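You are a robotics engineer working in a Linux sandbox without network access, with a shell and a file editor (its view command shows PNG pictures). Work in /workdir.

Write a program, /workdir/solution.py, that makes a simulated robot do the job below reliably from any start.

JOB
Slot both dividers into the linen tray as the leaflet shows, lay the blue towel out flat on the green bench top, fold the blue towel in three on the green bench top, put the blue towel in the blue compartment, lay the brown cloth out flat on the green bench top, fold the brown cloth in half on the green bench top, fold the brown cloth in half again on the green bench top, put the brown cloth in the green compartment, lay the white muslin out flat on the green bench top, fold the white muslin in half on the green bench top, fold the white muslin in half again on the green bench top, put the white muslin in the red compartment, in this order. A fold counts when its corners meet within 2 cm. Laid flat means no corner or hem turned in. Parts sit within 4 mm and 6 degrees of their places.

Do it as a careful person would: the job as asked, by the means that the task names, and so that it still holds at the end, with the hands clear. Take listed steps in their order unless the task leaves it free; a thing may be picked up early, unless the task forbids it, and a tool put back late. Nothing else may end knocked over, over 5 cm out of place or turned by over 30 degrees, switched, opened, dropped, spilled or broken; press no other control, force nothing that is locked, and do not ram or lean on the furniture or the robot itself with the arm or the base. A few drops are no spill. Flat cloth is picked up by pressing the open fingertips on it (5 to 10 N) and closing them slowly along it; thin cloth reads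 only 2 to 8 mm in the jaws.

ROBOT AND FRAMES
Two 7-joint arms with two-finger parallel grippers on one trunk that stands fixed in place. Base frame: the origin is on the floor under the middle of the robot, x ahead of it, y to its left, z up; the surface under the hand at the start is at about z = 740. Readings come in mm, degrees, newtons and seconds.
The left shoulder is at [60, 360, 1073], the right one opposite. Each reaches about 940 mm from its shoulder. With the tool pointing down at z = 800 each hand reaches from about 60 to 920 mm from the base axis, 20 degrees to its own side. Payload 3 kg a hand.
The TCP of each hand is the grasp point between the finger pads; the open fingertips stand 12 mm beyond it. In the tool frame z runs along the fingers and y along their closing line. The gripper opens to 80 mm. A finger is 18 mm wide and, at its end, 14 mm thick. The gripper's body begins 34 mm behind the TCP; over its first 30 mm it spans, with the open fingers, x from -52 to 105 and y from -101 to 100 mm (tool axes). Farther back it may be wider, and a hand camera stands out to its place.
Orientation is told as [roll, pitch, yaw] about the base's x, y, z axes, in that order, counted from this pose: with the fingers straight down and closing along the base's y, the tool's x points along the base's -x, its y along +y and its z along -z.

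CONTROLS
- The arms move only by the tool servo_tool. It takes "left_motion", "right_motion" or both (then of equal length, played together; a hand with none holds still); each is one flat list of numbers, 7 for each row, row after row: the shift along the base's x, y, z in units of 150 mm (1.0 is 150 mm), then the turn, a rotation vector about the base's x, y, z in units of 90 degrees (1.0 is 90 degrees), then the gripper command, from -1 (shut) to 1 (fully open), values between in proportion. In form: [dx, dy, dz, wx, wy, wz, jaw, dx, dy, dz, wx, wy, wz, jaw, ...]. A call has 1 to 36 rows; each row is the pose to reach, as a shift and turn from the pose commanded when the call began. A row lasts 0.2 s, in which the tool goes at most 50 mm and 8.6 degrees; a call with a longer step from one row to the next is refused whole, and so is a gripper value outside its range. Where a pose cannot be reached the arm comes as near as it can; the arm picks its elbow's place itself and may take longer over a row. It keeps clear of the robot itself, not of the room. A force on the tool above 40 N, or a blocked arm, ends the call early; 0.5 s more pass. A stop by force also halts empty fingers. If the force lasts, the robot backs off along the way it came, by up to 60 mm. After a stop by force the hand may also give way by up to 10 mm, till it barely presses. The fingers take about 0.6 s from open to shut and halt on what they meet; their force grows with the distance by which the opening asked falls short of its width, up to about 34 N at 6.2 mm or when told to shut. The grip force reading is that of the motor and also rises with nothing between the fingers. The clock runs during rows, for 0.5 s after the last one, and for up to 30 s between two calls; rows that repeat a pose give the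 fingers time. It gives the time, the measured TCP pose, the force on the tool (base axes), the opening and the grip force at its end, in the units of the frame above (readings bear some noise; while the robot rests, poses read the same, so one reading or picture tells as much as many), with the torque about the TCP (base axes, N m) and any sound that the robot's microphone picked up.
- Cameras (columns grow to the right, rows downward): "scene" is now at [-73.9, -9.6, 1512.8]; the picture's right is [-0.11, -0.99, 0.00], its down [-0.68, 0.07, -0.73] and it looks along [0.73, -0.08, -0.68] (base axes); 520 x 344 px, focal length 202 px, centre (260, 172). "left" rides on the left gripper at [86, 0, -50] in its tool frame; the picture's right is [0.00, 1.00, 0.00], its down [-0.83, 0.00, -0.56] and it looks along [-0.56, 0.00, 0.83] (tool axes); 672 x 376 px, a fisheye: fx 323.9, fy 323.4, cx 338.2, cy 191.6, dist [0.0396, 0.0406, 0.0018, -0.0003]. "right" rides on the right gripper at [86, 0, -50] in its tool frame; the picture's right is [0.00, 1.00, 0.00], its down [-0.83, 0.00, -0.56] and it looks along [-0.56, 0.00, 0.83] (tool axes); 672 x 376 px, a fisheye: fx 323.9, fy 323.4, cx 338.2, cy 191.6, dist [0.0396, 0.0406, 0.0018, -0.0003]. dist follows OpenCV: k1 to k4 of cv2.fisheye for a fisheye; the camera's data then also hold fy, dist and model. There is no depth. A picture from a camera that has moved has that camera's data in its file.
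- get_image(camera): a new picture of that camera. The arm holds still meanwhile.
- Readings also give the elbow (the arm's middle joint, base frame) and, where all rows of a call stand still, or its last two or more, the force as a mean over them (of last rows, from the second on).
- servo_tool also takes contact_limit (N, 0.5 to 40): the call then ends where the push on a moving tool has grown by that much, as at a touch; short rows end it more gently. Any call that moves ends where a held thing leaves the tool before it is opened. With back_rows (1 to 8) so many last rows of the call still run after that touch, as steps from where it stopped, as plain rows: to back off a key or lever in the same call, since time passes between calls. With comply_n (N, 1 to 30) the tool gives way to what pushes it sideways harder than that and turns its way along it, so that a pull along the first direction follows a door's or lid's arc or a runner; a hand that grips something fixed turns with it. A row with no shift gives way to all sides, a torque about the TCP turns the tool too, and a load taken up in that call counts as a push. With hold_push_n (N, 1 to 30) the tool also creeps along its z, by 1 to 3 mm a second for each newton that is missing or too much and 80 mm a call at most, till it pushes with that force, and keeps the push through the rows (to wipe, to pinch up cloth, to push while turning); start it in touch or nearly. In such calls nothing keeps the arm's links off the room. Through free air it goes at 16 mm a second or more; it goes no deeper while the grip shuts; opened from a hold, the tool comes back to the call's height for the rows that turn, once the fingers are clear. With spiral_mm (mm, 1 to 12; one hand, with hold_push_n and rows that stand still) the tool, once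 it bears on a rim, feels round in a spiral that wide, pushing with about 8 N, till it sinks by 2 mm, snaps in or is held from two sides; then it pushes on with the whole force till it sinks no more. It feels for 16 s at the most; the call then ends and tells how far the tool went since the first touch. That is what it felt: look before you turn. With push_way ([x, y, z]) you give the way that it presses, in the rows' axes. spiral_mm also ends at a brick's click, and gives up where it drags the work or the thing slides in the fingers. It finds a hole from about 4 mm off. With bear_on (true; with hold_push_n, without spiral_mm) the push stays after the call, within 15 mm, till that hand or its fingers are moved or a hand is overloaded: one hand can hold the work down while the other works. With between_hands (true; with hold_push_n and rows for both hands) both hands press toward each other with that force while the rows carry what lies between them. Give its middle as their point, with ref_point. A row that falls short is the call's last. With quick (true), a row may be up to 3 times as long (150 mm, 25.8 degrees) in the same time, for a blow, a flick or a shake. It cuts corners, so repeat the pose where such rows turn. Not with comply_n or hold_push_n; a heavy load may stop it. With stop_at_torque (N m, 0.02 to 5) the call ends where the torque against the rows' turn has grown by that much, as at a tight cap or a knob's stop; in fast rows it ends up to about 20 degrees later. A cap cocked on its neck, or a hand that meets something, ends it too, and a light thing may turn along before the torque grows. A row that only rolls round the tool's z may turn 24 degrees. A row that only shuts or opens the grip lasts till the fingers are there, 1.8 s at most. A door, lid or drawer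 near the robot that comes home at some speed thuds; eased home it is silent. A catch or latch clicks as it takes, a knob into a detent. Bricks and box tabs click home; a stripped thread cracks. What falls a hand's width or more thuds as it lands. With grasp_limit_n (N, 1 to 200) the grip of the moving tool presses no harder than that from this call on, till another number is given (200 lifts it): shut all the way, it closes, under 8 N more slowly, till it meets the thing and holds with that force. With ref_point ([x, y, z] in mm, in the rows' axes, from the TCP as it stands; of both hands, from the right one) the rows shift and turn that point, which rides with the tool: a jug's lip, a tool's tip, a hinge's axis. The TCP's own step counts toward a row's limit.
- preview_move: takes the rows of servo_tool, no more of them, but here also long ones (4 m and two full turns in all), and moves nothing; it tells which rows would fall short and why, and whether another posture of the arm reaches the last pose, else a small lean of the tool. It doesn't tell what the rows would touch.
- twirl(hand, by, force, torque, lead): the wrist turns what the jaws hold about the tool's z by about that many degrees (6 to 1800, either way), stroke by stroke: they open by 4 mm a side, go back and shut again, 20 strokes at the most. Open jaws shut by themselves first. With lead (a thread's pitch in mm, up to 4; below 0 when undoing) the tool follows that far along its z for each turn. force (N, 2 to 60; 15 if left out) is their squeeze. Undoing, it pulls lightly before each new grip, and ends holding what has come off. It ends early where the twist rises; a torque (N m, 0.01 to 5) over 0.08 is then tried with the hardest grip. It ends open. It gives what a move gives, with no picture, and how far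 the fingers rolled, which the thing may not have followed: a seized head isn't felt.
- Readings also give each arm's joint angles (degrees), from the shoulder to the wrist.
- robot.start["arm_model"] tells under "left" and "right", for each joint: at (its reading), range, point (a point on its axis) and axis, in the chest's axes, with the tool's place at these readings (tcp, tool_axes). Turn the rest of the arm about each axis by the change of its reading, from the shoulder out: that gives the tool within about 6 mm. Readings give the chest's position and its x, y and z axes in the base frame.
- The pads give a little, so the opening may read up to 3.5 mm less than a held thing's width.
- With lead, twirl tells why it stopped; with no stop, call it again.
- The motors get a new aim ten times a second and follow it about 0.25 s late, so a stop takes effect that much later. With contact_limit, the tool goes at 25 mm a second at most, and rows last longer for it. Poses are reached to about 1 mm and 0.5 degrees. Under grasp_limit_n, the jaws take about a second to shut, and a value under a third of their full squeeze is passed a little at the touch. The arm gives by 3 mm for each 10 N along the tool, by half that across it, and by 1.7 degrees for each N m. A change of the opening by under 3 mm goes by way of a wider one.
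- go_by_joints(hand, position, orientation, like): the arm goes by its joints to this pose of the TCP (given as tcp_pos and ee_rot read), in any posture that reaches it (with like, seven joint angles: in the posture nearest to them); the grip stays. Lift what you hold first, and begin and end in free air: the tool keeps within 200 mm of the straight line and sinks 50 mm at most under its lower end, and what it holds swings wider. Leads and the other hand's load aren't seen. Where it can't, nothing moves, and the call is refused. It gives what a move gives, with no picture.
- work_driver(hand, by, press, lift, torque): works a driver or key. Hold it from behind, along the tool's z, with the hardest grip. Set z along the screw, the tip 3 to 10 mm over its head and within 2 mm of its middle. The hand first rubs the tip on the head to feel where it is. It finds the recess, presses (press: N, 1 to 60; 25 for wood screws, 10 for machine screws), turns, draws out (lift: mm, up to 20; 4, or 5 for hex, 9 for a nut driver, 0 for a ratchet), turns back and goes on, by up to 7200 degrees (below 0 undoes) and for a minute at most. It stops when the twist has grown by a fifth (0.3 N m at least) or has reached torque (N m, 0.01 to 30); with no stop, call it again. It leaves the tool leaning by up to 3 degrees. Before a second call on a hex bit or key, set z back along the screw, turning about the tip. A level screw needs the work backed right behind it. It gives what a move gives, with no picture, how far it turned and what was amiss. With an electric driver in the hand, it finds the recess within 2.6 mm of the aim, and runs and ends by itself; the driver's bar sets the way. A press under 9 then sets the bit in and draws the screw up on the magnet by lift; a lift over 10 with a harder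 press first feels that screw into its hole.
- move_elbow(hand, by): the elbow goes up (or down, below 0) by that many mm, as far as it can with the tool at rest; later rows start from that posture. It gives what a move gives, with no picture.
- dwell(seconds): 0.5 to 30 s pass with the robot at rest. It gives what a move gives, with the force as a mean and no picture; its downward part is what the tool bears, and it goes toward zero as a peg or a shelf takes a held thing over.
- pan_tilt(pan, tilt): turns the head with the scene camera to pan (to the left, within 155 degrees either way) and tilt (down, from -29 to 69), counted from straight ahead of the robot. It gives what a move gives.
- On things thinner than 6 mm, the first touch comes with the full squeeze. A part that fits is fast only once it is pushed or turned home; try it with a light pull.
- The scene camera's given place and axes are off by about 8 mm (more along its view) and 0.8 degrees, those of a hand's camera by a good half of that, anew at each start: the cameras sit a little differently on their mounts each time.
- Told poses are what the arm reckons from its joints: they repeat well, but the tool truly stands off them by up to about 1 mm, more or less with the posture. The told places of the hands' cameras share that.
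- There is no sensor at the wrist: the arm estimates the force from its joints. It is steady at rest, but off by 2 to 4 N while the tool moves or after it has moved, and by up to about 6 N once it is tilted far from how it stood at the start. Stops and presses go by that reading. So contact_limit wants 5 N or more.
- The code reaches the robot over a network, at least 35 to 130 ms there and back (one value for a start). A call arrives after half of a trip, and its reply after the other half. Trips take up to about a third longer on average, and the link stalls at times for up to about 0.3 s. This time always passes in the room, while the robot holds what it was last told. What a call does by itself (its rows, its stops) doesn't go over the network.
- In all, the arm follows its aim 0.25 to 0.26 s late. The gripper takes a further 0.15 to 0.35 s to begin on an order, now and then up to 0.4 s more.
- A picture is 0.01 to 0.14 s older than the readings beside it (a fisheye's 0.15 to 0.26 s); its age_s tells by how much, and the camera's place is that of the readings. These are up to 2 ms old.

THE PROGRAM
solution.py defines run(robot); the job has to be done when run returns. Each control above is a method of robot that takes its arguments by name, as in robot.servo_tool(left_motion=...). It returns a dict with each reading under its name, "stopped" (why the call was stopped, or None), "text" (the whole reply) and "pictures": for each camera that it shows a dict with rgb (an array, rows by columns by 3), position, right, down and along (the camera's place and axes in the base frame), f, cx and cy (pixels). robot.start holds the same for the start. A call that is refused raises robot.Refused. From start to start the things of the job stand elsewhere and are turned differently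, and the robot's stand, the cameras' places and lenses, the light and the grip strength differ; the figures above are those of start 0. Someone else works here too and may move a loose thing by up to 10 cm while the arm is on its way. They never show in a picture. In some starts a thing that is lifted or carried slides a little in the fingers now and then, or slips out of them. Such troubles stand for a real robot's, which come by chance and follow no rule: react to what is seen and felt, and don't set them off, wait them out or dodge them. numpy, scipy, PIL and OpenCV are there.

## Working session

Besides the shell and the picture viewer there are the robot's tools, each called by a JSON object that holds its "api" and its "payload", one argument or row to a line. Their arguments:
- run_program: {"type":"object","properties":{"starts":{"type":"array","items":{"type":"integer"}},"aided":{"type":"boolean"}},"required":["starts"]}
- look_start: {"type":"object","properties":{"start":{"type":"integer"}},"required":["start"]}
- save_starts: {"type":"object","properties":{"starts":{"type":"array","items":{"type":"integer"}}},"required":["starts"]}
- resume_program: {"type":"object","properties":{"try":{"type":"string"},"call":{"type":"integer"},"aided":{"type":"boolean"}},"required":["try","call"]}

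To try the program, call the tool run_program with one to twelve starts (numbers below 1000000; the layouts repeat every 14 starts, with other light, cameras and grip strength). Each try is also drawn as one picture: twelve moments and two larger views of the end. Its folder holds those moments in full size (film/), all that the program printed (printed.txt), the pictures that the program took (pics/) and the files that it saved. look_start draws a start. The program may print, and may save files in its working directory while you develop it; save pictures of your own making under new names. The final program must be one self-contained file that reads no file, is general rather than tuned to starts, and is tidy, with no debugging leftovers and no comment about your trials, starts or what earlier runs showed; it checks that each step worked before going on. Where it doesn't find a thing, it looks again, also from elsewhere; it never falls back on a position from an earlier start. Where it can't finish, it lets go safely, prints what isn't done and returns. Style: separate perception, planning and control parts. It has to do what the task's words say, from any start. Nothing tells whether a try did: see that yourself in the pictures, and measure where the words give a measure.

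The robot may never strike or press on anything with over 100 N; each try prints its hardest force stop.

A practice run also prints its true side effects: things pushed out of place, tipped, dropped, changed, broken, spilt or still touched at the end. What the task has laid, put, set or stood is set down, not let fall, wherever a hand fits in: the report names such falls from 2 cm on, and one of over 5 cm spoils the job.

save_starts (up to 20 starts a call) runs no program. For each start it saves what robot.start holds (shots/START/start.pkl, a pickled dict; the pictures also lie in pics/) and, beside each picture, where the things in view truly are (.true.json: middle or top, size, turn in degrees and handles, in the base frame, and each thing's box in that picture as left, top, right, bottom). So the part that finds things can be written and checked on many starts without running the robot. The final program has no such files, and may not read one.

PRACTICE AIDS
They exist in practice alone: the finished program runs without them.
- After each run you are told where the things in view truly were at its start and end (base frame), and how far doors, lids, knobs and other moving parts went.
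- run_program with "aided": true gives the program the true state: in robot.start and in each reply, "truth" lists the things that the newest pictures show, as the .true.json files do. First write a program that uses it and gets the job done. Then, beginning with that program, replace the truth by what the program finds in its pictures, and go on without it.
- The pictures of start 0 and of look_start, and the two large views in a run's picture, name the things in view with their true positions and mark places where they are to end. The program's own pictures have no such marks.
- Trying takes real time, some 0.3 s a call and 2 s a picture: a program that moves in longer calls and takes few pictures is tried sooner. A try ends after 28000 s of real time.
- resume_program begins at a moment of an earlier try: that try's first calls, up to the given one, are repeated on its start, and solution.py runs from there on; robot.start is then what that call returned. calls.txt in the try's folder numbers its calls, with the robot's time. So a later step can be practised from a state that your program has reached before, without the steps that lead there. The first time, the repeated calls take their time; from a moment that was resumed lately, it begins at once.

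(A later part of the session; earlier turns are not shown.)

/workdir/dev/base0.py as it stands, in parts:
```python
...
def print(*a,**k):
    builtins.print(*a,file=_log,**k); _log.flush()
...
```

```bash
cd /workdir/dev; cat p3a_pose.py p3b_cloth.py p4a_arms.py p5a_job.py
```

```text
# ----------------------------------------------------------------------------------------------
# Planning
# ----------------------------------------------------------------------------------------------

@dataclass(frozen=True, eq=False)
class Pose:
    """A hand's pose and opening.

    At yaw 0 the fingers close along y and the camera is on the robot's side of them. `lean` is
    the level direction in which the fingers point; its length is their angle from the vertical.
    """
    position: np.ndarray
    yaw: float = 0.0
    lean: tuple = (0.0, 0.0)
    opening: float = FULLY_OPEN

    @classmethod
    def from_vector(cls, v):
        return cls(np.array(v[:3]), float(v[3]), np.array(v[4:6]), float(v[6]))

    @classmethod
    def from_axes(cls, position, axes, near_yaw, opening):
        fingers = axes[:, 2]
        lean = unit(fingers[:2]) * np.degrees(np.arccos(np.clip(-fingers[2], -1, 1)))
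        upright = rotation([-lean[1], lean[0], 0.0]) @ axes
        yaw = near_yaw + wrap(bearing(-upright[:, 0]) - near_yaw)
        return cls(np.array(position, float), yaw, lean, opening)

    @property
    def vector(self):
        return np.concatenate([self.position, [self.yaw], self.lean, [self.opening]])

    @property
    def axes(self):
        return rotation([self.lean[1], -self.lean[0], 0]) @ rotation([0, 0, self.yaw]) @ FINGERS_DOWN

    @property
    def xy(self):
        return np.asarray(self.position[:2], float)

    def but(self, **changes):
        return replace(self, **changes)

    def at_z(self, z):
        return self.but(position=at_height(self.position, z))

    def shifted(self, xy=(0.0, 0.0), up=0.0):
        return self.but(position=self.position + np.append(xy, up))


def in_reach(hand, pose, margin=0.0):
    fingers = pose.axes[:, 2]
    to_shoulder = SHOULDER[hand] - pose.position + WRIST_BEHIND_TCP * fingers
    along = to_shoulder @ fingers
    across = np.linalg.norm(to_shoulder - along * fingers)
    return np.hypot(along, across - WRIST_ASIDE) <= WRIST_REACH - margin


def leant_to_reach(hand, pose, direction=None, most=45.0, margin=0.0):
    """The pose with the least extra lean that brings it within reach, or None."""
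    direction = unit(pose.xy - SHOULDER[hand][:2] if direction is None else direction)
    for angle in np.arange(0.0, most + 0.1, 2.5):
        leant = pose.but(lean=pose.lean + angle * direction)
        if in_reach(hand, leant, margin):
            return leant
    return None


def drawn_into_reach(hand, pose):
    """The pose, moved level toward the shoulder as far as need be."""
    step = 5.0 * unit(SHOULDER[hand][:2] - pose.xy)
    moved = (pose.shifted(i * step) for i in range(80))
    return next((p for p in moved if in_reach(hand, p, margin=3.0)), pose)


def yaw_range(hand, xy):
    """The least and the greatest yaw that the wrist allows at a place."""
    return np.sort(bearing(xy - SHOULDER[hand][:2]) + SIDE[hand] * np.array(WRIST_TURN))


def jaw_yaws(hand, xy, yaw):
    """The usable yaws that close the fingers along the same line as `yaw`."""
    low, high = yaw_range(hand, xy)
    return [float(y) for y in wrap(yaw, 180.0) + np.arange(-360, 361, 180) if low <= y <= high]


def jaw_yaw(hand, xy, yaw, liked):
    return min(jaw_yaws(hand, xy, yaw), key=lambda y: abs(y - liked))


def underside(pose):
    """The corners of the gripper's body on the fingers' side."""
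    return pose.position + np.array(GRIPPER_UNDERSIDE) @ pose.axes.T


def camera_pose(place, yaw, tilt):
    """The pose that puts the hand's camera there, looking `tilt` ahead of straight down."""
    pose = Pose(np.zeros(3), yaw, (tilt - CAMERA_SQUINT) * heading(yaw))
    return pose.but(position=np.asarray(place, float) - pose.axes @ CAMERA_IN_TOOL)


def survey_poses(tray, bench):
    """Pairs of poses from which the cameras see the tray and the bench's edges from many sides."""
    left = [((60, -370), 1100, -50, 34), ((100, -270), 1050, 100, 34), ((100, -90), 1050, -75, 34)]
    right = [((-55, 245), 1030, -80, 34), ((-15, -165), 1040, 90, 29), ((45, 55), 1060, 150, 34)]
    return [{"left": camera_pose(at_height(bench.world(l[0]), l[1]), *l[2:]),
             "right": camera_pose(at_height(tray.world(r[0]), r[1]), *r[2:])}
            for l, r in zip(left[::-1], right)]


def pose_above(xy, height, divider):
    """The right hand's pose for looking straight down, the picture's width along a divider."""
    return camera_pose(at_height(xy, BENCH_Z + height), 90.0 + divider.turn, 5.0)


def pose_beside(tray):
    """The right hand's pose for looking into the tray from over the red compartment's corner."""
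    return camera_pose(at_height(tray.world((-130, 160)), BENCH_Z + 330), tray.yaw - 30, 30.0)


def divider_grasp(divider, frame):
    """The right hand's pose for taking a standing divider, or None.

    Where the divider is far, the hand leans across it; the fingers then tip it to their faces.
    """
    yaw = jaw_yaw("right", frame.origin, frame.yaw, 180.0 - divider.turn)
    across = left_of(heading(yaw))
    across *= np.sign(across @ (frame.origin - SHOULDER["right"][:2]))
    grasps = []
    for offset in divider.holds:
        upright = Pose(at_height(frame.origin + offset * heading(yaw), BENCH_Z + 33), yaw, opening=42.0)
        grasps.append(leant_to_reach("right", upright, across, most=32.5))
    return min(filter(None, grasps), key=lambda grasp: np.linalg.norm(grasp.lean), default=None)


def divider_seat(divider, frame, grasp, tray):
    """The pose in which the divider, taken from `frame` by `grasp`, stands in its slots."""
    yaw = jaw_yaw("right", tray.world(divider.place), tray.yaw + divider.turn, grasp.yaw)
    xy = tray.world(divider.place) + (grasp.xy - frame.origin) @ heading(grasp.yaw) * heading(yaw)
    return Pose(at_height(xy, grasp.position[2] + TRAY_FLOOR_Z - BENCH_Z), yaw, opening=0.0)


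def overview_poses(middle_y=0.0):
    return {hand: camera_pose((660, middle_y + 150 * SIDE[hand], 1220), 0.0, 18.0) for hand in HANDS}


def waiting_pose(hand):
    """Where a hand keeps out of the other's way."""
    return camera_pose((500, 540 * SIDE[hand], 1200), 0.0, 18.0)


def fingertip_depth(pose):
    """How far the lowest edge of the fingertips lies below the TCP."""
    lean = np.radians(np.linalg.norm(pose.lean))
    return FINGERTIP * np.cos(lean) + 9.0 * np.sin(lean)


def pinch_options(hand, xy, yaw, opening, play=0, floor=BENCH_Z):
    """(Awkwardness, pose) for the ways to set both fingertips on a spot, closing across `yaw`.

    The closing line may be turned by `play` degrees. For far spots the hand leans across it.
    """
    options = []
    for turn in np.arange(-play, play + 1, 15.0):
        for usable in jaw_yaws(hand, xy, yaw + turn):
            ahead = heading(usable) * np.sign(heading(usable) @ (xy - SHOULDER[hand][:2]))
            upright = Pose(at_height(xy, floor + FINGERTIP), usable, opening=opening)
            pose = leant_to_reach(hand, upright, ahead, most=40.0, margin=2.0)
            if pose:
                pose = pose.at_z(floor + fingertip_depth(pose))
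                if underside(pose)[:, 2].min() > floor + 6:
                    options.append((np.linalg.norm(pose.lean) / 25 + abs(turn) / 45, pose))
    return options


def best_pinch(options, liked):
    """Of such options, the pose that is least awkward and needs least turning from `liked`."""
    return min(options, key=lambda o: o[0] + abs(o[1].yaw - liked) / 900, default=(0, None))[1]


def tip_pinches(hand, tip):
    depth = 23.0 if tip.angle > 75 else 29.0
    return pinch_options(hand, tip.xy + depth * tip.inward, bearing(tip.inward), 32.0, play=60)


def reaching(hand, pose):
    """The pose with the lean that it needs, else moved toward the shoulder; clear of the bench."""
    pose = (leant_to_reach(hand, pose, most=45.0, margin=2.0)
            or drawn_into_reach(hand, pose.but(lean=42.0 * unit(pose.xy - SHOULDER[hand][:2]))))
    return pose.shifted(up=max(BENCH_Z + 7 - underside(pose)[:, 2].min(), 0.0))


@dataclass(frozen=True, eq=False)
class Span:
    """Two hands with a cloth between them. `turn` is the left hand's bearing from the right."""
    middle: np.ndarray
    turn: float
    gap: float
    yaws: np.ndarray

    @classmethod
    def of(cls, poses):
        left, right = poses["left"], poses["right"]
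        return cls((left.position + right.position) / 2, bearing(left.xy - right.xy),
                   dist(left.xy, right.xy), np.array([left.yaw, right.yaw]))

    def but(self, **changes):
        return replace(self, **changes)

    def at(self, x, y, height):
        return self.but(middle=np.array([x, y, BENCH_Z + height]))

    def toward(self, other, share):
        return Span(*(a + share * (b - a) for a, b in zip(vars(self).values(), vars(other).values())))

    def poses(self):
        half = np.append(heading(self.turn) * self.gap / 2, 0.0)
        return {hand: reaching(hand, Pose(self.middle + SIDE[hand] * half, yaw, opening=0.0))
                for hand, yaw in zip(HANDS, self.yaws)}


def together(steps):
    """A list of poses by hand, as paths by hand."""
    return {hand: [step[hand] for step in steps] for hand in steps[0]}


def laying_yaw(hand, pinch, tip, turn):
    """The yaw at which a pinched tip points away from the robot and from the other hand."""
    swing = 90.0 - turn
    return pinch.yaw + swing + wrap(-135.0 * SIDE[hand] - bearing(tip.inward) - swing)


def spreading_grips(tips):
    """For a tip in each hand: (awkwardness, pinches, the yaws to lay them with), or None."""
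    apart = tips["left"].xy - tips["right"].xy
    turn, pinches, yaws, awkwardness = bearing(apart), {}, [], 0.0
    if not -12 < turn < 192 and not turn < -168:
        return None
    turn = 90.0 + wrap(turn - 90.0)
    for hand in HANDS:
        low, high = yaw_range(hand, np.array([800.0, 100.0 * SIDE[hand]]))
        rated = []
        for cost, pose in tip_pinches(hand, tips[hand]):
            wanted = laying_yaw(hand, pose, tips[hand], turn)
            yaw = np.clip(wanted, low + 8, high - 8)
            rated.append((cost + abs(wanted - yaw) / 60 + abs(yaw + 135 * SIDE[hand]) / 600, pose, yaw))
        if not rated:
            return None
        cost, pinches[hand], yaw = min(rated, key=lambda option: option[0])
        awkwardness += cost
        yaws.append(yaw)
    if Span.of(pinches).gap < 120 + 90 * abs(heading(turn)[0]):
        return None
    return awkwardness, pinches, np.array(yaws)


def lifting_path(pinches, yaws, middle_y, drop):
    """From the pinches to where the cloth hangs free between level hands."""
    start = Span.of(pinches)
    start = start.but(turn=90.0 + wrap(start.turn - 90.0))
    raised = start.at(*start.middle[:2], 130)
    hanging = raised.at(610, middle_y, drop + 35).but(turn=90.0, yaws=yaws)
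    clear = {hand: pose.shifted(up=45).but(opening=0.0) for hand, pose in pinches.items()}
    return [clear] + [raised.toward(hanging, share).poses() for share in np.linspace(0, 1, 6)]


def laying_path(span, drop, far_x):
    """Let the lower hem down at the bench's near edge, then draw the cloth out away from it."""
    y, start_x = span.middle[1], min(525.0, far_x - drop)
    spans = [span.at(start_x, y, drop + 35)]
    for share in np.linspace(0, 1, 9)[1:]:
        spans.append(span.at(start_x + share * (far_x - 30 - start_x), y,
                             32 + (drop - 60) * (1 - share) ** 1.15))
    return [s.poses() for s in spans + [span.at(far_x, y, 20)]]


def trailing_path(hand, pinch, length, middle_y):
    """Hang a cloth from one hand, then lay it out in a line along the bench."""
    side = SIDE[hand]
    way = -side if pinch.xy[1] * side > middle_y * side - 60 else side
    low, high = yaw_range(hand, np.array([690.0, middle_y + way * length / 2]))
    held = pinch.but(lean=(0.0, 0.0), opening=0.0, yaw=np.clip(pinch.yaw, low + 10, high - 10))

    def at(ahead, height):
        return reaching(hand, held.but(position=np.array([690.0, middle_y + way * ahead, BENCH_Z + height])))

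    half = length / 2
    return [pinch.shifted(up=45).but(opening=0.0), reaching(hand, held.at_z(BENCH_Z + 170)),
            at(-half - 20, length + 15), at(-half - 20, length + 15), at(half - 70, 45), at(half - 20, 21)]


# ----------------------------------------------------------------------------------------------
# Control
# ----------------------------------------------------------------------------------------------

# Paces, as the most mm and degrees in one row
FAST, BRISK, GENTLE, SLOW = (90.0, 16.0), (46.0, 8.0), (25.0, 6.0), (12.0, 4.0)
ROWS_PER_CALL = 36


class Setback(Exception):
    """A try at a step went wrong; the step may be tried again."""


class GiveUp(Exception):
    """A step cannot be done."""


class Arms:
    """Moves the hands, and keeps their poses and readings."""

    def __init__(self, robot):
        self.robot = robot
        self.pose = {hand: Pose(np.zeros(3), 70.0, opening=min(robot.start[f"{hand}_grip_width"],
                                                               FULLY_OPEN)) for hand in HANDS}
        self._read(robot.start, self.pose)

    def _read(self, reply, asked):
        self.readings = reply
        for hand, pose in {**self.pose, **asked}.items():
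            turn = Rotation.from_euler("xyz", reply[f"{hand}_ee_rot"], degrees=True).as_matrix()
            self.pose[hand] = Pose.from_axes(reply[f"{hand}_tcp_pos"], turn @ FINGERS_DOWN,
                                             pose.yaw, pose.opening)

    def width(self, hand):
        return self.readings[f"{hand}_grip_width"]

    def squeeze(self, hand):
        return self.readings[f"{hand}_finger_force"]

    def _rows(self, paths, pace, settle):
        """The paths cut into rows: an array of rows by hands by pose vectors."""
        last, rows = np.array([self.pose[hand].vector for hand in paths]), []
        for poses in zip(*paths.values()):
            goal = np.array([pose.vector for pose in poses])
            last[:, 6] = goal[:, 6]
            change = goal - last
            shift = np.linalg.norm(change[:, :3], axis=1).max()
            turn = np.linalg.norm(change[:, 3:6], axis=1).max() * 1.02
            count = max(int(np.ceil(max(shift / pace[0], turn / pace[1]))), 1)
            rows += [last + change * (i + 1) / count for i in range(count)]
            last = goal
        return np.array(rows + [last] * settle)

    def _motion(self, hand, vectors):
        start, numbers = self.pose[hand], []
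        for pose in map(Pose.from_vector, vectors):
            turn = Rotation.from_matrix(pose.axes @ start.axes.T).as_rotvec(degrees=True)
            numbers += [*(pose.position - start.position) / 150, *turn / 90,
                        np.clip(2 * pose.opening / FULLY_OPEN - 1, -1, 1)]
        return [float(n) for n in numbers]

    def follow(self, paths, pace=BRISK, settle=0, **options):
        """Lead hands through their lists of poses together. Gives why they stopped, or None."""
        rows = self._rows(paths, pace, settle)
        if pace is FAST:
            options["quick"] = True
        while len(rows):
            turned = np.abs(rows[:, :, 3] - [self.pose[hand].yaw for hand in paths]).max(axis=1)
            count = min([ROWS_PER_CALL, len(rows), *np.flatnonzero(turned > 160)[:1] + 1])
            part, rows = rows[:count], rows[count:]
            motions = {f"{hand}_motion": self._motion(hand, part[:, i]) for i, hand in enumerate(paths)}
            reply = self.robot.servo_tool(**motions, **options)
            self._read(reply, {hand: Pose.from_vector(part[-1, i]) for i, hand in enumerate(paths)})
            if reply["stopped"]:
                return reply["stopped"]
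        return None

    def go(self, paths, pace=BRISK, settle=0):
        """Like follow, for moves that should meet nothing and arrive."""
        stopped = self.follow(paths, pace, settle)
        if stopped:
            raise Setback(stopped)
        for hand, path in paths.items():
            if dist(self.pose[hand].position, path[-1].position) > 12:
                raise Setback(f"the {hand} hand fell short")

    def set_openings(self, openings):
        """Work the fingers where the hands stand; `openings` gives each hand's successive widths."""
        return self.follow({hand: [self.pose[hand].but(opening=w) for w in widths]
                            for hand, widths in openings.items()})

    def shut(self, hands):
        """Shut the fingers hard. Where they stall, easing off a little frees them."""
        self.set_openings({hand: [0.0] for hand in hands})
        for _ in range(2):
            weak = [hand for hand in hands if self.squeeze(hand) < 15]
            if weak:
                self.set_openings({hand: [self.width(hand) + 1.5, 0.0] for hand in weak})

    def travel(self, goals, height=BENCH_Z + 150):
        """Take empty hands to their goals, going no lower than `height` between them."""
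        paths = {}
        for hand, goal in goals.items():
            now = self.pose[hand]
            paths[hand] = [now.at_z(max(now.position[2], height)),
                           goal.at_z(max(goal.position[2], height)), goal]
        useful = [i for i in range(3) if i == 1 or any(
            dist(path[i].position, (self.pose[hand] if i == 0 else path[1]).position) > 1
            for hand, path in paths.items())]
        self.go({hand: [path[i] for i in useful] for hand, path in paths.items()}, FAST, settle=2)

    def let_go(self):
        """Open the hands where they are and raise them."""
        low = {hand: pose for hand, pose in self.pose.items() if pose.position[2] < BENCH_Z + 140}
        self.follow({hand: [pose.shifted(up=3).but(opening=max(pose.opening, 40.0))] * 2
                     for hand, pose in self.pose.items()})
        if low:
            self.follow({hand: [self.pose[hand].at_z(BENCH_Z + 150)] for hand in low})


class Eyes:
    """Takes the hand cameras' pictures."""

    def __init__(self, robot, arms):
        self.robot, self.arms = robot, arms
        self.cameras = {hand: Camera() for hand in HANDS}

    def view(self, hand):
        picture = self.robot.get_image(camera=hand)["pictures"][hand]
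        return View(picture, self.cameras[hand], self.arms.width(hand))

    def views_from(self, poses):
        self.arms.travel({hand: drawn_into_reach(hand, pose) for hand, pose in poses.items()})
        return {hand: self.view(hand) for hand in poses}


# ----------------------------------------------------------------------------------------------
# The job
# ----------------------------------------------------------------------------------------------

class Workplace:
    """The robot, and where the bench and the tray stand."""

    def __init__(self, robot):
        self.arms = Arms(robot)
        self.eyes = Eyes(robot, self.arms)
        self.tray = self.bench = None

    def survey(self):
        """Find the bench and the tray, and learn how the cameras sit on the hands."""
        for x, aside, tilt in ((600, 0, 20), (520, 120, 28), (600, -120, 20)):
            first = self.eyes.views_from({"left": camera_pose((x, 200 + aside, 1200), 0, tilt),
                                          "right": camera_pose((x, -400 - aside, 1200), 0, tilt)})
            for hand, view in first.items():
                self.eyes.cameras[hand].learn_cast(view)
            tray, bench = spot_tray(first["right"]), spot_bench(first["left"])
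            if tray and bench:
                break
        else:
            raise GiveUp("the tray or the bench is not to be seen")
        views = list(first.values())
        for poses in survey_poses(tray, bench):
            views += self.eyes.views_from(poses).values()
        self.tray, self.bench, error = calibrate(views, list(self.eyes.cameras.values()), tray, bench)
        log("survey", self.tray, self.bench, error, [c.mount for c in self.eyes.cameras.values()])  # DEV
        __import__("pickle").dump((self.tray.__dict__, self.bench.__dict__, {h: c.__dict__ for h, c in self.eyes.cameras.items()}), open("cal.pkl", "wb"))  # DEV
        if error > 1.0:
            raise Setback("the views of the tray do not agree")

    def view_from(self, pose):
        return self.eyes.views_from({"right": pose})["right"]

    def look_at_tray(self, pose):
        """Bring the tray's frame up to date, and give the view."""
        view = self.view_from(pose)
        tray = fit_frame(self.tray, lambda frame, search: match_tray(view, frame, search), 60)
        if tray is None:
            wide = self.view_from(camera_pose(at_height(self.tray.origin, BENCH_Z + 430), 180.0, 5.0))
            self.tray = find_tray(wide) or self.tray
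            view = self.view_from(pose)
            tray = fit_frame(self.tray, lambda frame, search: match_tray(view, frame, search), 30)
        self.tray = tray or self.tray
        log("tray", self.tray, truth("linen tray"))  # DEV
        return view


def persist(step, tries, recover):
    """Run a step till it meets no setback."""
    for _ in range(tries):
        try:
            return step()
        except Setback as setback:
            last = setback
            log("SETBACK", setback)  # DEV
            recover()
    raise GiveUp(str(last))


class DividerWork:
    """Takes one divider from the bench and slots it into the tray."""

    def __init__(self, place, divider):
        self.place, self.arms, self.divider = place, place.arms, divider

    def run(self):
        persist(self.try_once, 5, self.arms.let_go)

    def try_once(self):
        place, divider = self.place, self.divider
        rough = self.search()
        place.look_at_tray(pose_above(place.tray.world(divider.place), 240, divider))
        view = place.view_from(pose_above(rough.origin, 240, divider))
        frame = find_divider(view, divider, place.tray, place.bench)
        log("fine", frame, truth(self.divider.name))  # DEV
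        if frame is None:
            raise Setback(f"the {divider.name} is no longer where it was")
        grasp = self.take(frame)
        self.insert(frame, grasp)
        if not sits_in_slots(place.look_at_tray(pose_beside(place.tray)), divider, place.tray):
            raise Setback(f"the {divider.name} does not sit in its slots")
        log("SEATED", truth(divider.name))  # DEV

    def search(self):
        place = self.place
        for local in ((30 + self.divider.turn, 300), (100, 500), (-50, 330), (100, 700)):
            view = place.view_from(pose_above(place.tray.world(local), 380, self.divider))
            rough = spot_divider([view], self.divider, place.tray, place.bench)
            log("rough", rough)  # DEV
            if rough:
                return rough
        raise Setback(f"the {self.divider.name} is not to be seen standing on the bench")

    def take(self, frame):
        grasp = divider_grasp(self.divider, frame)
        if grasp is None:
            raise GiveUp(f"the {self.divider.name} is out of reach")
        above = grasp.but(position=grasp.position - 50 * grasp.axes[:, 2])
        self.arms.travel({"right": above}, BENCH_Z + 100)
        if self.arms.follow({"right": [grasp]}, GENTLE, settle=1, contact_limit=15):
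            raise Setback(f"the fingers came down on something beside the {self.divider.name}")
        self.arms.shut(["right"])
        if not 6 < self.arms.width("right") < 13:
            raise Setback(f"the fingers missed the {self.divider.name}")
        return grasp.but(opening=0.0)

    def insert(self, frame, grasp):
        arms = self.arms
        seat = divider_seat(self.divider, frame, grasp, self.place.tray)
        clear = seat.position[2] + TRAY_RIM_Z - TRAY_FLOOR_Z + 26
        lifted = grasp.but(position=grasp.position - 20 * grasp.axes[:, 2]).at_z(clear)
        arms.go({"right": [lifted, seat.at_z(clear)]}, settle=1)
        arms.go({"right": [seat.at_z(clear - 10)]}, GENTLE, settle=1)

        def short():
            return arms.pose["right"].position[2] > seat.position[2] + 11

        arms.follow({"right": [seat.shifted(up=-10)]}, SLOW, contact_limit=8)
        log("sunk", arms.pose["right"].position - seat.position)  # DEV
        for width in (4, 8):
            if short():
                arms.follow({"right": [arms.pose["right"]]}, settle=3, hold_push_n=12, spiral_mm=width)
                log("spiral", arms.pose["right"].position - seat.position)  # DEV
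        if short():
            self.put_back(grasp, clear)
            raise Setback(f"the {self.divider.name} did not find its slots")
        arms.set_openings({"right": [36.0]})
        arms.go({"right": [arms.pose["right"].shifted(up=60)]})

    def put_back(self, grasp, clear):
        arms = self.arms
        back = grasp.but(lean=(0.0, 0.0), position=grasp.position)
        back = leant_to_reach("right", back) or grasp
        arms.go({"right": [arms.pose["right"].at_z(clear), back.at_z(clear), back.shifted(up=20)]})
        arms.follow({"right": [back.shifted(up=-8)]}, SLOW, contact_limit=8)
```

```bash
cd /workdir/dev; cat harness.py e_lib.py e_sq.py e_a.py ds.py seq.py t_seg.py lg.sh; head -c 600 e_cal.py; tail -n 10 e_cal.py | cut -c1-200; nproc; free -g; python3 -c "import mujoco; print(mujoco.__version__)"; pip list 2>/dev/null | head -50
```

```text
import builtins, time as _time, traceback
_log = open('log.txt', 'w'); _T = {}; _S = dict(n=0, t=0.0, w=_time.time())
np.set_printoptions(precision=1, suppress=True, linewidth=220)
def log(*a):
    builtins.print(f"[{_S['n']:3d} {_S['t']:5.0f}s w{_time.time()-_S['w']:5.0f}]", *a, file=_log); _log.flush()
def truth(name, key=None):
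    t = _T.get(name)
    if t is None: return None
    if key: return np.array(t[key])
    if 'own_corners' in t: return (np.array(t['own_corners']).astype(int).tolist(), t.get('lies_open'), t.get('top_z'))
    return {k: t[k] for k in ('centre', 'yaw', 'tilt') if k in t}
class Spy:
    def __init__(s, r): s._r = r; s.start = r.start; s.Refused = r.Refused; s._t(r.start)
    def _t(s, r):
        tr = r.get('truth')
        if tr is not None:
            for t in (tr['things'] if isinstance(tr, dict) else tr): _T[t['name']] = t
    def __getattr__(s, name):
        f = getattr(s._r, name)
        def g(**k):
            try: r = f(**k)
            except s.Refused as e:
                log('REFUSED', name, e); raise
            _S['n'] += 1; s._t(r)
            if name == 'get_image':
                if _T: builtins.print(_S['n'], k['camera'], __import__('json').dumps({n: t for n, t in _T.items() if 'own_corners' in t or 'divider' in n}), file=_tl); _tl.flush()
            elif 't' in r:
                _S['t'] = r['t']
                hs = [h for h in HANDS if h + '_motion' in k]
                builtins.print(f"   . {_S['n']:3d} {r['t']:6.1f}", name if name != 'servo_tool' else len(k[hs[0] + '_motion']) // 7, {a: b for a, b in k.items() if 'motion' not in a} or '',
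                    *[f"{h[0]}{np.array(r[h+'_tcp_pos'])}{np.array(r[h+'_ee_rot']).round()} F{np.array(r[h+'_ft_force']).round()} w{r[h+'_grip_width']} g{r[h+'_finger_force']:.0f}" for h in hs], ('STOP ' + r['stopped'][:110]) if r['stopped'] else '', file=_log); _log.flush()
            return r
        return g
_tl = open('truth.txt', 'w')
def run(robot):
    try: main(Spy(robot))
    except Exception:
        log(traceback.format_exc()); builtins.print(traceback.format_exc()[-600:])
    log('END')
LAYOUT=[(500.5,125.8),(649.6,164.5),(479.3,75.6),(406.3,58.1),(554.2,154.3),(605.7,121.4),(549.4,37.2),(477.4,80.9),(623.3,107.9),(582.6,138.3),(481.6,61.6),(532.2,137.7),(480.0,70.7),(406.4,56.1)]
def layout(robot): return int(np.argmin([dist(robot.start['left_tcp_pos'][:2],q) for q in LAYOUT]))
OTHER={'left':'right','right':'left'}
def scene(p,name,tag=''):
    p.eyes.robot.get_image(camera='scene'); log(tag,name,truth(name))
def look(p,cloth,y0=0,tag='LOOK'):
    V=list(p.eyes.views_from(overview_poses(y0)).values())
    o=find_cloth(V,cloth.colour,p.tray,p.bench)
    if o is None: log(tag,'none',truth(cloth.name)); return None
    f,s=o.box(); log(tag,cloth.colour,'area %.2f'%(o.area/np.prod(cloth.size)),'box',f.origin,round(f.yaw),s,truth(cloth.name))
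    return o
def pinch(p,grips,push=7,above=4):
    a=p.arms; goals={h:waiting_pose(h) for h in HANDS}
    goals.update({h:g.shifted(up=65) for h,g in grips.items()})
    a.travel(goals,BENCH_Z+130)
    st=a.follow({h:[g.shifted(up=above)] for h,g in grips.items()},GENTLE)
    if st: log('descent',st[:80])
    a.follow({h:[a.pose[h]] for h in grips},settle=2,hold_push_n=push,push_way=[0,0,-1])
    a.shut(list(grips))
    log('pinch',{h:(a.width(h),a.pose[h].position,round(g.yaw),round(np.linalg.norm(g.lean))) for h,g in grips.items()})
    return all(a.width(h)>0.8 for h in grips)
def release(p,hands,op=36):
    a=p.arms
    a.follow({h:[a.pose[h].but(opening=op,position=at_height(a.pose[h].position,max(a.pose[h].position[2],BENCH_Z+fingertip_depth(a.pose[h])+4)))] for h in hands})
    a.go({h:[a.pose[h].shifted(up=70)] for h in hands})
def feasible(p,paths):
    a=p.arms; rows=a._rows(paths,(400,60),0)
    r=a.robot.preview_move(**{h+'_motion':a._motion(h,rows[:,i]) for i,h in enumerate(paths)})
    ok='fall short' not in r['text']
    if not ok: log('preview',r['text'][:200].replace('\n',' '))
    return ok
def label(cloth,tip):
    K=truth(cloth.name,'own_corners'); d=np.linalg.norm(K[:,:2]-tip.xy,axis=1); i=int(np.argmin(d))
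    return i if d[i]<14 and K[i][2]<765 else None
def spread(p,cloth,pinches,yaws,y0):
    a=p.arms
    if not pinch(p,pinches): release(p,HANDS); return False
    L=cloth.size[0]
    a.go(together(lifting_path({h:a.pose[h] for h in HANDS},yaws,y0,L)),settle=1)
    s=Span.of(a.pose); w0=[a.width(h) for h in HANDS]
    st=a.follow(together([s.but(gap=np.hypot(*cloth.size)).poses()]),SLOW,contact_limit=6)
    s2=Span.of(a.pose); log('taut',round(s.gap),'->',round(s2.gap),w0,[a.width(h) for h in HANDS],a.readings['left_ft_force'],a.readings['right_ft_force'],(st or '')[:60])
    scene(p,cloth.name,'hang')
    gap=s2.gap-8
    drop=cloth.size[0] if abs(gap+35-cloth.size[1])<abs(gap+35-cloth.size[0])+1 else cloth.size[1]
    far=min(560+drop-17,918)
    if far>900: y0=max(y0,-15)
    a.go(together(laying_path(s2.but(gap=gap).at(610,y0,0),drop,far)),(35,8))
    release(p,HANDS); return True
def trail(p,cloth,h,g,y0):
    a=p.arms
    if not pinch(p,{h:g}): release(p,[h]); return False
    a.go({h:trailing_path(h,a.pose[h],np.hypot(*cloth.size)-20,y0)},(40,8)); release(p,[h]); return True
def is_flat(cloth):
    K=truth(cloth.name,'own_corners'); s=sorted(dist(K[i][:2],K[(i+1)%4][:2]) for i in range(4))
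    return truth(cloth.name,'lies_open')>0.9 and K[:,2].max()<748 and K[:,2].min()>738 and s[0]>cloth.size[1]-25 and s[2]>cloth.size[0]-25
def unfold(p,cloth,y0,chord,like,tries=7):
    for k in range(tries):
        try:
            o=look(p,cloth,y0)
            if is_flat(cloth): log('FLAT after',k); return o
            T=[t for t in o.tips() if t.angle<140 and t.xy[0]>548]; lab={t:label(cloth,t) for t in T}
            log('tips',[(t.xy.astype(int).tolist(),lab[t]) for t in T if lab[t] is not None],len(T))
            opts=[]
            for l,r in itertools.permutations(T,2):
                i,j=lab[l],lab[r]; n=(i is not None)+(j is not None)
                if n==2: v=(1.0+0.2*(like==min(i,j)%2 if abs(i-j)==1 else like==1)) if (i-j)%2 else 0.0
                elif n==1: v=chord+0.05*(140-max(l.angle,r.angle))/50
                else: v=0.1
                if v<0.2: continue
                g=spreading_grips({'left':l,'right':r})
                if g: opts.append((v-0.05*g[0],'pair',g,(i,j)))
            for t in T:
                for h in HANDS:
                    O=tip_pinches(h,t); g=best_pinch(O,0)
                    if g: opts.append(((0.3 if lab[t] is not None else 0.12+0.05*(140-t.angle)/50)-0.03*min(c for c,_ in O)+0.01*np.random.rand()-0.06*(h=='left' and cloth.colour=='blue'),h,g,lab[t]))
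            opts.sort(key=lambda x:-x[0])
            for v,kind,g,info in opts[:8]:
                if kind=='pair':
                    if not feasible(p,together([{h:x.shifted(up=120) for h,x in g[1].items()},g[1]]+lifting_path(g[1],g[2],y0,cloth.size[0]))): continue
                    log('ACT pair',info,round(v,2),g[2]); spread(p,cloth,g[1],g[2],y0)
                else: log('ACT trail',kind,info,round(v,2)); trail(p,cloth,kind,g,y0)
                break
        except Setback as e:
            log('SETBACK',e); p.arms.let_go()
    o=look(p,cloth,y0)
    return o if is_flat(cloth) else None
def carry_heap(p,cloth,h,xy,height,z):
    o=look(p,cloth,0); a=p.arms
    O=[x for yaw in (0,) for x in pinch_options(h,o.middle-[15,0],yaw,60,play=90)]
    pinch(p,{h:best_pinch(O,0)},above=12); q=a.pose[h].but(opening=0.0)
    f=lambda xy,z: reaching(h,q.but(position=at_height(xy,z),lean=(0,0),yaw=0.0))
    a.go({h:[q.shifted(up=60),f(q.xy,height),f(xy+[-40,0],height),f(xy,z)]}); release(p,[h],60)
def fold(p,name,grips,goals,endlean,hgt=0.33,pull=None):
    a=p.arms
    if not pinch(p,grips): log('MISSED')
    P={}
    for h in grips:
        s=a.pose[h]; P[h]=[]
        if pull is not None:
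            P[h]+=[s.shifted(up=10),s.shifted(pull,up=14)]; s=s.shifted(pull)
        D=goals[h]-s.xy; L=np.linalg.norm(D)
        for f in np.linspace(0,1,13)[1:]:
            q=s.but(position=at_height(s.xy+D*(1-np.cos(np.pi*f))/2,BENCH_Z+12+12*f+hgt*L*np.sin(np.pi*f)),lean=np.array(s.lean)*(1-f)-unit(D)*endlean*f)
            P[h].append(reaching(h,q))
    a.go(P,(30,8)); scene(p,name,'down'); release(p,list(grips))
def edge_pinch(h,xy,u,op,liked=0):
    return best_pinch(pinch_options(h,xy,bearing(u),op),liked) or best_pinch(pinch_options(h,xy,bearing(u),op,play=90),liked)
def axes_of(o,toward):
    f,s=o.box(); k=int(np.argmax([heading(f.yaw+90*i)@toward for i in range(4)])); u=heading(f.yaw+90*k)
    return f.origin,u,left_of(u),s[k%2],s[1-k%2]
def main(robot):
    p=Workplace(robot); n=layout(robot); p.survey(); log('LAYOUT',n); off=p.bench.origin[1]-393
    if n in (0,1,2,3,4,6): blue(p,(0,1,2,3,4,6).index(n),off)
    else: square(p,(5,7,8,9,10,11).index(n),off)
def square(p,var,off):
    a=p.arms; carry_heap(p,CLOTHS[0],'right',p.tray.world((0,-91)),1100,820)
    cloth=CLOTHS[1]
    if var>=3: carry_heap(p,cloth,'left',np.array([900,300+off]),1000,790); cloth=CLOTHS[2]
    name=cloth.name; y0=-20+off/4
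    o=unfold(p,cloth,y0,[0.4,0.1][var%2],0)
    if o is None: return
    c,u,v,L,W=axes_of(o,np.array([-1.,0])); g=22
    if var%3==0: G={'right':edge_pinch('right',c-u*(L/2-g),u,32)}; goals={'right':c+u*(L/2-g)}
    else:
        G={h:edge_pinch(h,c-u*(L/2-g)-SIDE[h]*v*(W/2-26),u,28,-180*SIDE[h]*(var%3==2)) for h in HANDS}; goals={h:c+u*(L/2-g)-SIDE[h]*v*(W/2-26) for h in HANDS}
    fold(p,name,G,goals,[20,0,20][var%3]); o=look(p,cloth,y0,'FOLD1')
    c,u,v,L,W=axes_of(o,np.array([0,-1.])); op,g=[(32,22),(50,24),(70,20),(50,16),(32,16),(70,28)][var]
    fold(p,name,{'right':edge_pinch('right',c-u*(L/2-g),u,op)},{'right':c+u*(L/2-g)},20); o=look(p,cloth,y0,'FOLD2')
    c,u,v,L,W=axes_of(o,np.array([-1.,0])); d=unit(u+v); 
    kind=var%3; k=c+u*L/2+v*W/2
    G=[edge_pinch('right',c,v,76),edge_pinch('right',k-36*d,d,50),edge_pinch('right',k-30*d,d,78)][kind]
    pinch(p,{'right':G},push=9,above=10); q=a.pose['right']
    a.go({'right':[q.shifted(up=170)]},GENTLE); scene(p,name,'lifted')
    t=p.tray.world((91.5,91.5) if var>=9 else (-91.5,91.5))+q.xy-c; e=(q.xy-c)*1.6
    a.go({'right':[q.but(position=at_height(t-e,920)),q.but(position=at_height(t,BENCH_Z+30))]},(35,8)); scene(p,name,'in')
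    release(p,['right'],50); p.view_from(pose_above(p.tray.world((0,60)),260,DIVIDERS[0])); log('STOWED',truth(name),t-q.xy+c)
def blue(p,var,off):
    a=p.arms; a.travel({'left':waiting_pose('left')})
    for d in DIVIDERS:
        try: DividerWork(p,d).run()
        except GiveUp as e: log('GIVEUP',e)
    carry_heap(p,CLOTHS[1],'left',np.array([900,280+off]),1000,790)
    cloth=CLOTHS[0]; name=cloth.name; y0=-80+off*0.8
    o=unfold(p,cloth,y0,[0.4,0.1][var%2],var//2%2)
    if o is None: return
    f,s=o.box(); g=22
    if abs(f.yaw)>45:
        c,u,v,L,W=axes_of(o,np.array([0,-1.]))
        fold(p,name,{'left':edge_pinch('left',c-u*(L/2-g),u,32)},{'left':c+u*(L/6-g)},20); o=look(p,cloth,y0,'FOLD1')
        fold(p,name,{'right':edge_pinch('right',c+u*(L/2-g),u,32)},{'right':c-u*(L/6-g)},20); o=look(p,cloth,y0,'FOLD2')
    else:
        c,u,v,L,W=axes_of(o,np.array([1.,0])); pull=-u*105
        G={h:edge_pinch(h,c-u*(L/2-g)+SIDE[h]*v*(W/2-26),u,28) for h in HANDS}
        fold(p,name,G,{h:c+pull+u*(L/6-g)+SIDE[h]*v*(W/2-26) for h in HANDS},0,pull=pull); o=look(p,cloth,y0,'FOLD1')
        c,u,v,L1,W=axes_of(o,np.array([-1.,0]))
        G={h:edge_pinch(h,c-u*(L1/2-g)-SIDE[h]*v*(W/2-26),u,28) for h in HANDS}
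        fold(p,name,G,{h:c+u*(L1/2-g)-SIDE[h]*v*(W/2-26) for h in HANDS},20); o=look(p,cloth,y0,'FOLD2')
    f,s=o.box(); u=heading(f.yaw); c=f.origin
    if var%2==0:
        G=edge_pinch('right',c,left_of(u),76,90*(abs(f.yaw)<45)); pinch(p,{'right':G},push=9,above=10); q=a.pose['right']
        a.go({'right':[q.shifted(up=200)]},GENTLE); scene(p,name,'lifted'); t=p.tray.world(cloth.place)
        a.go({'right':[q.but(position=at_height(t,950),yaw=90.),q.but(position=at_height(t,BENCH_Z+30),yaw=90.)]},(35,8))
    else:
        u=u*np.sign(u@[1,-0.5]); G=edge_pinch('right',c+u*(s[0]/2-24),u,70,bearing(u)); pinch(p,{'right':G},push=9,above=10); q=a.pose['right']
        a.go({'right':[reaching('right',q.shifted(-u*130,up=130)),reaching('right',q.shifted(-u*200,up=340))]},(35,8)); scene(p,name,'lifted'); t=p.tray.world(cloth.place)
        P=lambda x,z: reaching('right',q.but(position=at_height(t+[x,0],BENCH_Z+z),yaw=0.,lean=(0,0)))
        a.go({'right':[P(-150,360),P(-150,290),P(100,50),P(126,30)]},(35,8))
    scene(p,name,'in'); release(p,['right'],50); p.view_from(pose_above(p.tray.world((0,-60)),300,DIVIDERS[0])); log('STOWED',truth(name),t)
HINT=lambda robot: 'start6' if robot.start['t']>200 else 'start8' if robot.start['t']<105 else 'start7'
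def wipe(p,strokes,push=5):
    """strokes: hand -> (from, to)"""
    a=p.arms; G={}
    for h,(s,e) in strokes.items():
        far=max((s,e),key=lambda q:dist(q,SHOULDER[h][:2]))
        g=best_pinch(pinch_options(h,far,bearing(far-SHOULDER[h][:2]),0.0,play=30),0)
        if g is None: log('wipe out of reach',h,far); return
        G[h]=g.but(position=at_height(s,g.position[2]))
    goals={h:waiting_pose(h) for h in HANDS}; goals.update({h:g.shifted(up=50) for h,g in G.items()})
    a.travel(goals,BENCH_Z+110)
    a.follow({h:[g.shifted(up=4)] for h,g in G.items()},GENTLE)
    a.follow({h:[a.pose[h]] for h in G},settle=2,hold_push_n=push,push_way=[0,0,-1])
    st=a.follow({h:[a.pose[h].shifted(strokes[h][1]-strokes[h][0])] for h in G},(8,4),hold_push_n=push,push_way=[0,0,-1])
    if st: log('wipe',st[:90])
    a.go({h:[a.pose[h].shifted(up=60)] for h in G})
def corners(cloth):
    K=truth(cloth.name,'own_corners')[:,:2]; return K,K.mean(0)
def smooth(p,cloth,i,ins=45,run=45):
    K,c=corners(cloth); pair=sorted((K[i],K[i+2]),key=lambda q:-q[1]); S={}
    for h,k in zip(HANDS,pair):
        d=unit(k-c); S[h]=(k-ins*d,k+(run-ins)*d)
    wipe(p,S)
def test(p,cloth,G,lift=60,drop=8,tag=''):
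    a=p.arms; log('TEST',tag)
    if None in G.values(): log('unreachable'); return
    ok=pinch(p,G); S={h:a.pose[h] for h in G}
    K,c=corners(cloth)
    a.go({h:[S[h].shifted(unit(c-S[h].xy)*lift*0.4*(len(G)==1),up=lift)] for h in G},GENTLE,settle=1)
    for h in G: p.eyes.view(h)
    a.go({h:[G[h].shifted(up=drop)  .but(opening=0.0)] for h in G},GENTLE)
    release(p,list(G),44); look(p,cloth)
def main(robot):
    p,run=resumed(robot); a=p.arms
    cloth=CLOTHS[0] if 'start6' in run else CLOTHS[1]
    look(p,cloth)
    for i in (1,0,1): smooth(p,cloth,i); look(p,cloth)
    def near(par):
        K,c=corners(cloth); i=min((par,par+2),key=lambda i:K[i][0]); k=K[i]; d=unit(c-k)
        return ('left' if k[1]>c[1] else 'right'),k,unit(unit(K[(i+1)%4]-k)+unit(K[i-1]-k))
    for par in (1,0):
        h,k,d=near(par); test(p,cloth,{h:edge_pinch(h,k+26*d,left_of(d),36)},tag=f'along {par}')
    smooth(p,cloth,1); look(p,cloth)
    for ins,op,drop in ((30,44,8),(18,44,25)):
        K,c=corners(cloth); N=K[np.argsort(K[:,0])[:2]]; N=N[np.argsort(-N[:,1])]; v=unit(N[0]-N[1]); u=-left_of(v)
        test(p,cloth,{h:edge_pinch(h,N[i]+ins*u-SIDE[h]*18*v,v,op,-90*SIDE[h]) for i,h in enumerate(HANDS)},drop=drop,tag=f'T1 {ins}')
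exec(open('/workdir/dev/off.py').read())
def load_run(run):
    """-> tray, bench, list of (call, cam, View, truth)"""
    t,b,c=pickle.load(open(f'{run}/cal.pkl','rb'))
    cams={}
    for h in c: cams[h]=Camera(); cams[h].__dict__.update(c[h])
    files=[f for f in sorted(glob.glob(f'{run}/pics/*.png'),key=lambda f:int(os.path.basename(f).split('_')[0])) if not os.path.basename(f).startswith('000')]
    lines=[l.split(' ',2) for l in open(f'{run}/truth.txt')] if os.path.exists(f'{run}/truth.txt') else []
    out=[]
    for i,f in enumerate(files):
        cam=f[:-4].split('_')[-1]
        tr=json.loads(lines[i][2]) if i<len(lines) else {}
        out.append(dict(file=f,call=int(lines[i][0]) if i<len(lines) else -1,cam=cam,truth=tr))
    return Frame(**t),Frame(**b),cams,out
def view_of(e,cams,op=80): return View(pic(e['file']),cams[e['cam']],op)
def overview_pairs(es):
    P=[]
    for a,b in zip(es,es[1:]):
        if a['cam']=='left' and b['cam']=='right':
            pa=json.load(open(a['file'][:-4]+'.json'))['position']; pb=json.load(open(b['file'][:-4]+'.json'))['position']
            if abs(pa[2]-pb[2])<8 and abs(pa[0]-pb[0])<25 and 200<pa[1]-pb[1]<450: P.append((a,b))
    return P
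# seq.py out colour|auto half scale run... : one row per run, the overview pictures
__name__='x'
exec(open('/workdir/dev/t_seg.py').read())
out,half,sc=sys.argv[1],float(sys.argv[2]),float(sys.argv[3]); rows=[]
import re
for spec in sys.argv[4:]:
    run,_,sl=spec.partition(':'); run='runs/'+run
    tray,bench,cams,es=load_run(run); r=[]
    L={int(m.group(1)):m.group(2) for m in re.finditer(r'^\[ *(\d+) [^\]]*\] (?:LOOK|FOLD\d) (\w+)',open(run+'/log.txt').read(),re.M)}
    P=[(a,b) for a,b in overview_pairs(es) if b['call'] in L]
    if sl: P=eval('P['+sl.replace('~',':')+']')
    for a,b in P:
        c=[c for c in CLOTHS if c.colour==L[b['call']]][0]; V=[view_of(e,cams) for e in (a,b)]; o=find_cloth(V,c.colour,tray,bench)
        im=draw(o,V[0] if o.middle[1]>0 else V[1],b['truth'].get(c.name),half,sc,tips=[t for t in o.tips() if t.angle<140]); cv2.putText(im,f"{run[-8:]} {b['call']}",(2,10),0,0.35,(0,0,0),1); r.append(im)
    rows.append(np.hstack(r))
W=max(r.shape[1] for r in rows); save(out,np.vstack([np.pad(r,((0,2),(0,W-r.shape[1]),(0,0))) for r in rows]))
exec(open('/workdir/dev/ds.py').read()); load('p0_head','p1_geom','p2a_view','p2b_tray','p2c_cloth')
def draw(o,view,truth=None,half=190,sc=1.0,tips=None,centre=None):
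    c=o.middle if centre is None else centre
    g=Grid.around(c,half,1/sc); im=view.sample(g.points(741))[0]; im=np.ascontiguousarray(np.clip(im*min(1.6,150/np.median(im)),0,255).astype('uint8')[::-1,::-1])
    P=lambda xy:(int(round((c[1]+half-xy[1])*sc))-1,int(round((c[0]+half-xy[0])*sc))-1)
    for q in o.rim[::3]: cv2.circle(im,P(q),0,(255,0,0),-1)
    for k,t in enumerate(o.tips() if tips is None else tips):
        cv2.line(im,P(t.xy),P(t.xy+15*t.inward),(255,255,0),1); cv2.putText(im,f'{t.angle:.0f}' if not t.chance else f'{t.chance*100:.0f}%',P(t.xy-14*t.inward+[0,10]),0,0.35,(0,0,0),1)
    if truth:
        for k,q in enumerate(truth['own_corners']): cv2.circle(im,P(q),4,(255,0,255) if q[2]<746 else (0,255,255),1); cv2.putText(im,str(k),P(np.array(q[:2])+[3,-5]),0,0.35,(255,0,255),1)
    return im
if __name__=='__main__':
  rows=[]
  for run in ('011_start10','011_start4','011_start9'):
    tray,bench,cams,es=load_run('runs/'+run); a,b=overview_pairs(es)[0]
    V=[view_of(e,cams) for e in (a,b)]; r=[]
    for c in CLOTHS:
        t0=time.time(); o=find_cloth(V,c.colour,tray,bench); T=o.tips(); print(run,c.name,o.area,time.time()-t0)
        for t in T: print('   ',t.xy.round(),round(t.angle),round(t.bluntness,1),t.runs,round(t.mottle,3),round(t.parallax,1),round(min(dist(t.xy,q[:2]) for q in b['truth'][c.name]['own_corners'])))
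        r.append(draw(o,V[0] if o.middle[1]>0 else V[1],b['truth'][c.name],160,1.2))
    rows.append(np.hstack(r))
  save('v/m.png',np.vstack(rows))
#!/bin/bash
# lg.sh rundir [width] : log lines without call lines
grep -v '^ ' $1/log.txt | sed -e 's/Frame(origin=array(//g; s/np.float64//g; s/array//g; s/\(\.[0-9][0-9]\)[0-9]*/\1/g' | cut -c1-${2:-170}
CAL={'012_start8': ({'origin': [757.0919161621686, -576.4253523149783], 'yaw': 0.03923814663579487}, {'origin': [539.9990516335051, 391.7699608378705], 'yaw': 0.08073846262541659}, {'left': {'mount': [0.8120964967774722, -5.2922902466051065, -1.3918761080890276, 0.2829990305987479, -0.23104173951311668, -0.21519572020174316, -0.11179955536092713, -0.14069308131270925], 'bench_chroma': [-0.09948492050170898, -0.16618061065673828]}, 'right': {'mount': [-3.6203391603555026, -3.387326919597693, 4.335798941496834, -0.4587630621762407, -0.1533118219986276, -0.17469092524505397, 0.18107258487564107, def resumed(robot):
    run=min(CAL,key=lambda r:min(abs(t-robot.start['t']) for t in CAL[r][3])+(0 if HINT is None else 9*(HINT(robot) not in r)))
    t,b,c,_=CAL[run]; p=Workplace(robot)
    A=lambda d:{k:(np.array(v) if isinstance(v,list) else v) for k,v in d.items()}
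    p.tray=Frame(**A(t)); p.bench=Frame(**A(b))
    for h in c: p.eyes.cameras[h].__dict__.update(A(c[h]))
    for h in HANDS: p.arms.pose[h]=p.arms.pose[h].but(yaw=wrap(p.arms.pose[h].yaw+60*SIDE[h])-60*SIDE[h])
    __import__("pickle").dump((p.tray.__dict__, p.bench.__dict__, {h: c.__dict__ for h, c in p.eyes.cameras.items()}), open("cal.pkl", "wb"))
    log('RESUMED',run,robot.start['t']); return p,run
HINT=None
2
               total        used        free      shared  buff/cache   available
Mem:               3           0           3           0           0           3
Swap:              0           0           0
3.10.0
```

```bash
cd /workdir; tail -n 1 runs/014_start7/truth.txt | cut -c1-2500; echo; cat dev/off.py; python3 - <<'E'
import importlib
for m in ('mujoco','numba','matplotlib','sklearn','torch','OpenGL','glfw','skimage','jax'):
    try: print(m, getattr(importlib.import_module(m),'__version__','?'))
    except Exception as e: print(m,'NO',str(e)[:50])
E
which gcc g++ clang cc; lscpu | grep -i 'model name'
```

```text
86 right {"long divider": {"name": "long divider", "centre": [721.0, -338.0, 761.0], "size": [22.0, 354.0, 42.0], "yaw": -92.0, "tilt": 0, "foot_top_z": [740.0, 782.0]}, "short divider": {"name": "short divider", "centre": [899.0, -173.0, 761.0], "size": [10.0, 171.0, 42.0], "yaw": 18.0, "tilt": 0, "foot_top_z": [740.0, 782.0]}, "blue towel": {"name": "blue towel", "centre": [773.0, -656.0, 770.0], "corners": [[831.0, -592.0, 752.0], [662.0, -636.0, 757.0], [663.0, -702.0, 755.0], [875.0, -673.0, 747.0]], "top_z": 825.0, "own_corners": [[875.0, -673.0, 747.0], [755.0, -698.0, 749.0], [699.0, -690.0, 775.0], [824.0, -726.0, 747.0]], "lies_open": 0.17}, "brown cloth": {"name": "brown cloth", "centre": [711.0, 62.0, 744.0], "corners": [[653.0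, 201.0, 759.0], [568.0, -26.0, 741.0], [789.0, -103.0, 742.0], [834.0, 130.0, 741.0]], "top_z": 767.0, "own_corners": [[647.0, 198.0, 744.0], [568.0, -26.0, 741.0], [789.0, -103.0, 742.0], [823.0, 137.0, 741.0]], "lies_open": 0.71}, "white muslin": {"name": "white muslin", "centre": [721.0, 315.0, 758.0], "corners": [[784.0, 386.0, 741.0], [614.0, 317.0, 741.0], [679.0, 209.0, 766.0], [781.0, 210.0, 741.0]], "top_z": 797.0, "own_corners": [[797.0, 335.0, 741.0], [732.0, 373.0, 747.0], [614.0, 317.0, 741.0], [781.0, 210.0, 741.0]], "lies_open": 0.31}}

import json,glob,os,pickle,sys,time
from PIL import Image
def load(*parts):
    for p in parts: exec(compile(open(f'/workdir/dev/{p}.py').read(),p,'exec'),globals())
def pic(path):
    d=json.load(open(path[:-4]+'.json')); import numpy as np
    d={k:(np.array(v) if isinstance(v,list) else v) for k,v in d.items()}
    d['rgb']=np.array(Image.open(path).convert('RGB')); return d
def true_start(i):
    T={}
    for c in ['scene','left','right']:
        for t in json.load(open(f'/workdir/shots/{i%14}/pics/000_{c}.true.json'))['things']: T[t['name']]=t
    return T
def save(path,im):
    import numpy as np
    Image.fromarray(np.clip(im,0,255).astype('uint8')).save(path)
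mujoco 3.10.0
numba NO No module named 'numba'
matplotlib NO No module named 'matplotlib'
sklearn NO No module named 'sklearn'
torch NO No module named 'torch'
OpenGL 3.1.10
glfw 2.10.0
skimage NO No module named 'skimage'
jax NO No module named 'jax'which: no gcc in (/usr/local/sbin:/usr/local/bin:/usr/sbin:/usr/bin:/sbin:/bin)
which: no g++ in (/usr/local/sbin:/usr/local/bin:/usr/sbin:/usr/bin:/sbin:/bin)
which: no clang in (/usr/local/sbin:/usr/local/bin:/usr/sbin:/usr/bin:/sbin:/bin)
which: no cc in (/usr/local/sbin:/usr/local/bin:/usr/sbin:/usr/bin:/sbin:/bin)
bash: lscpu: command not found
```

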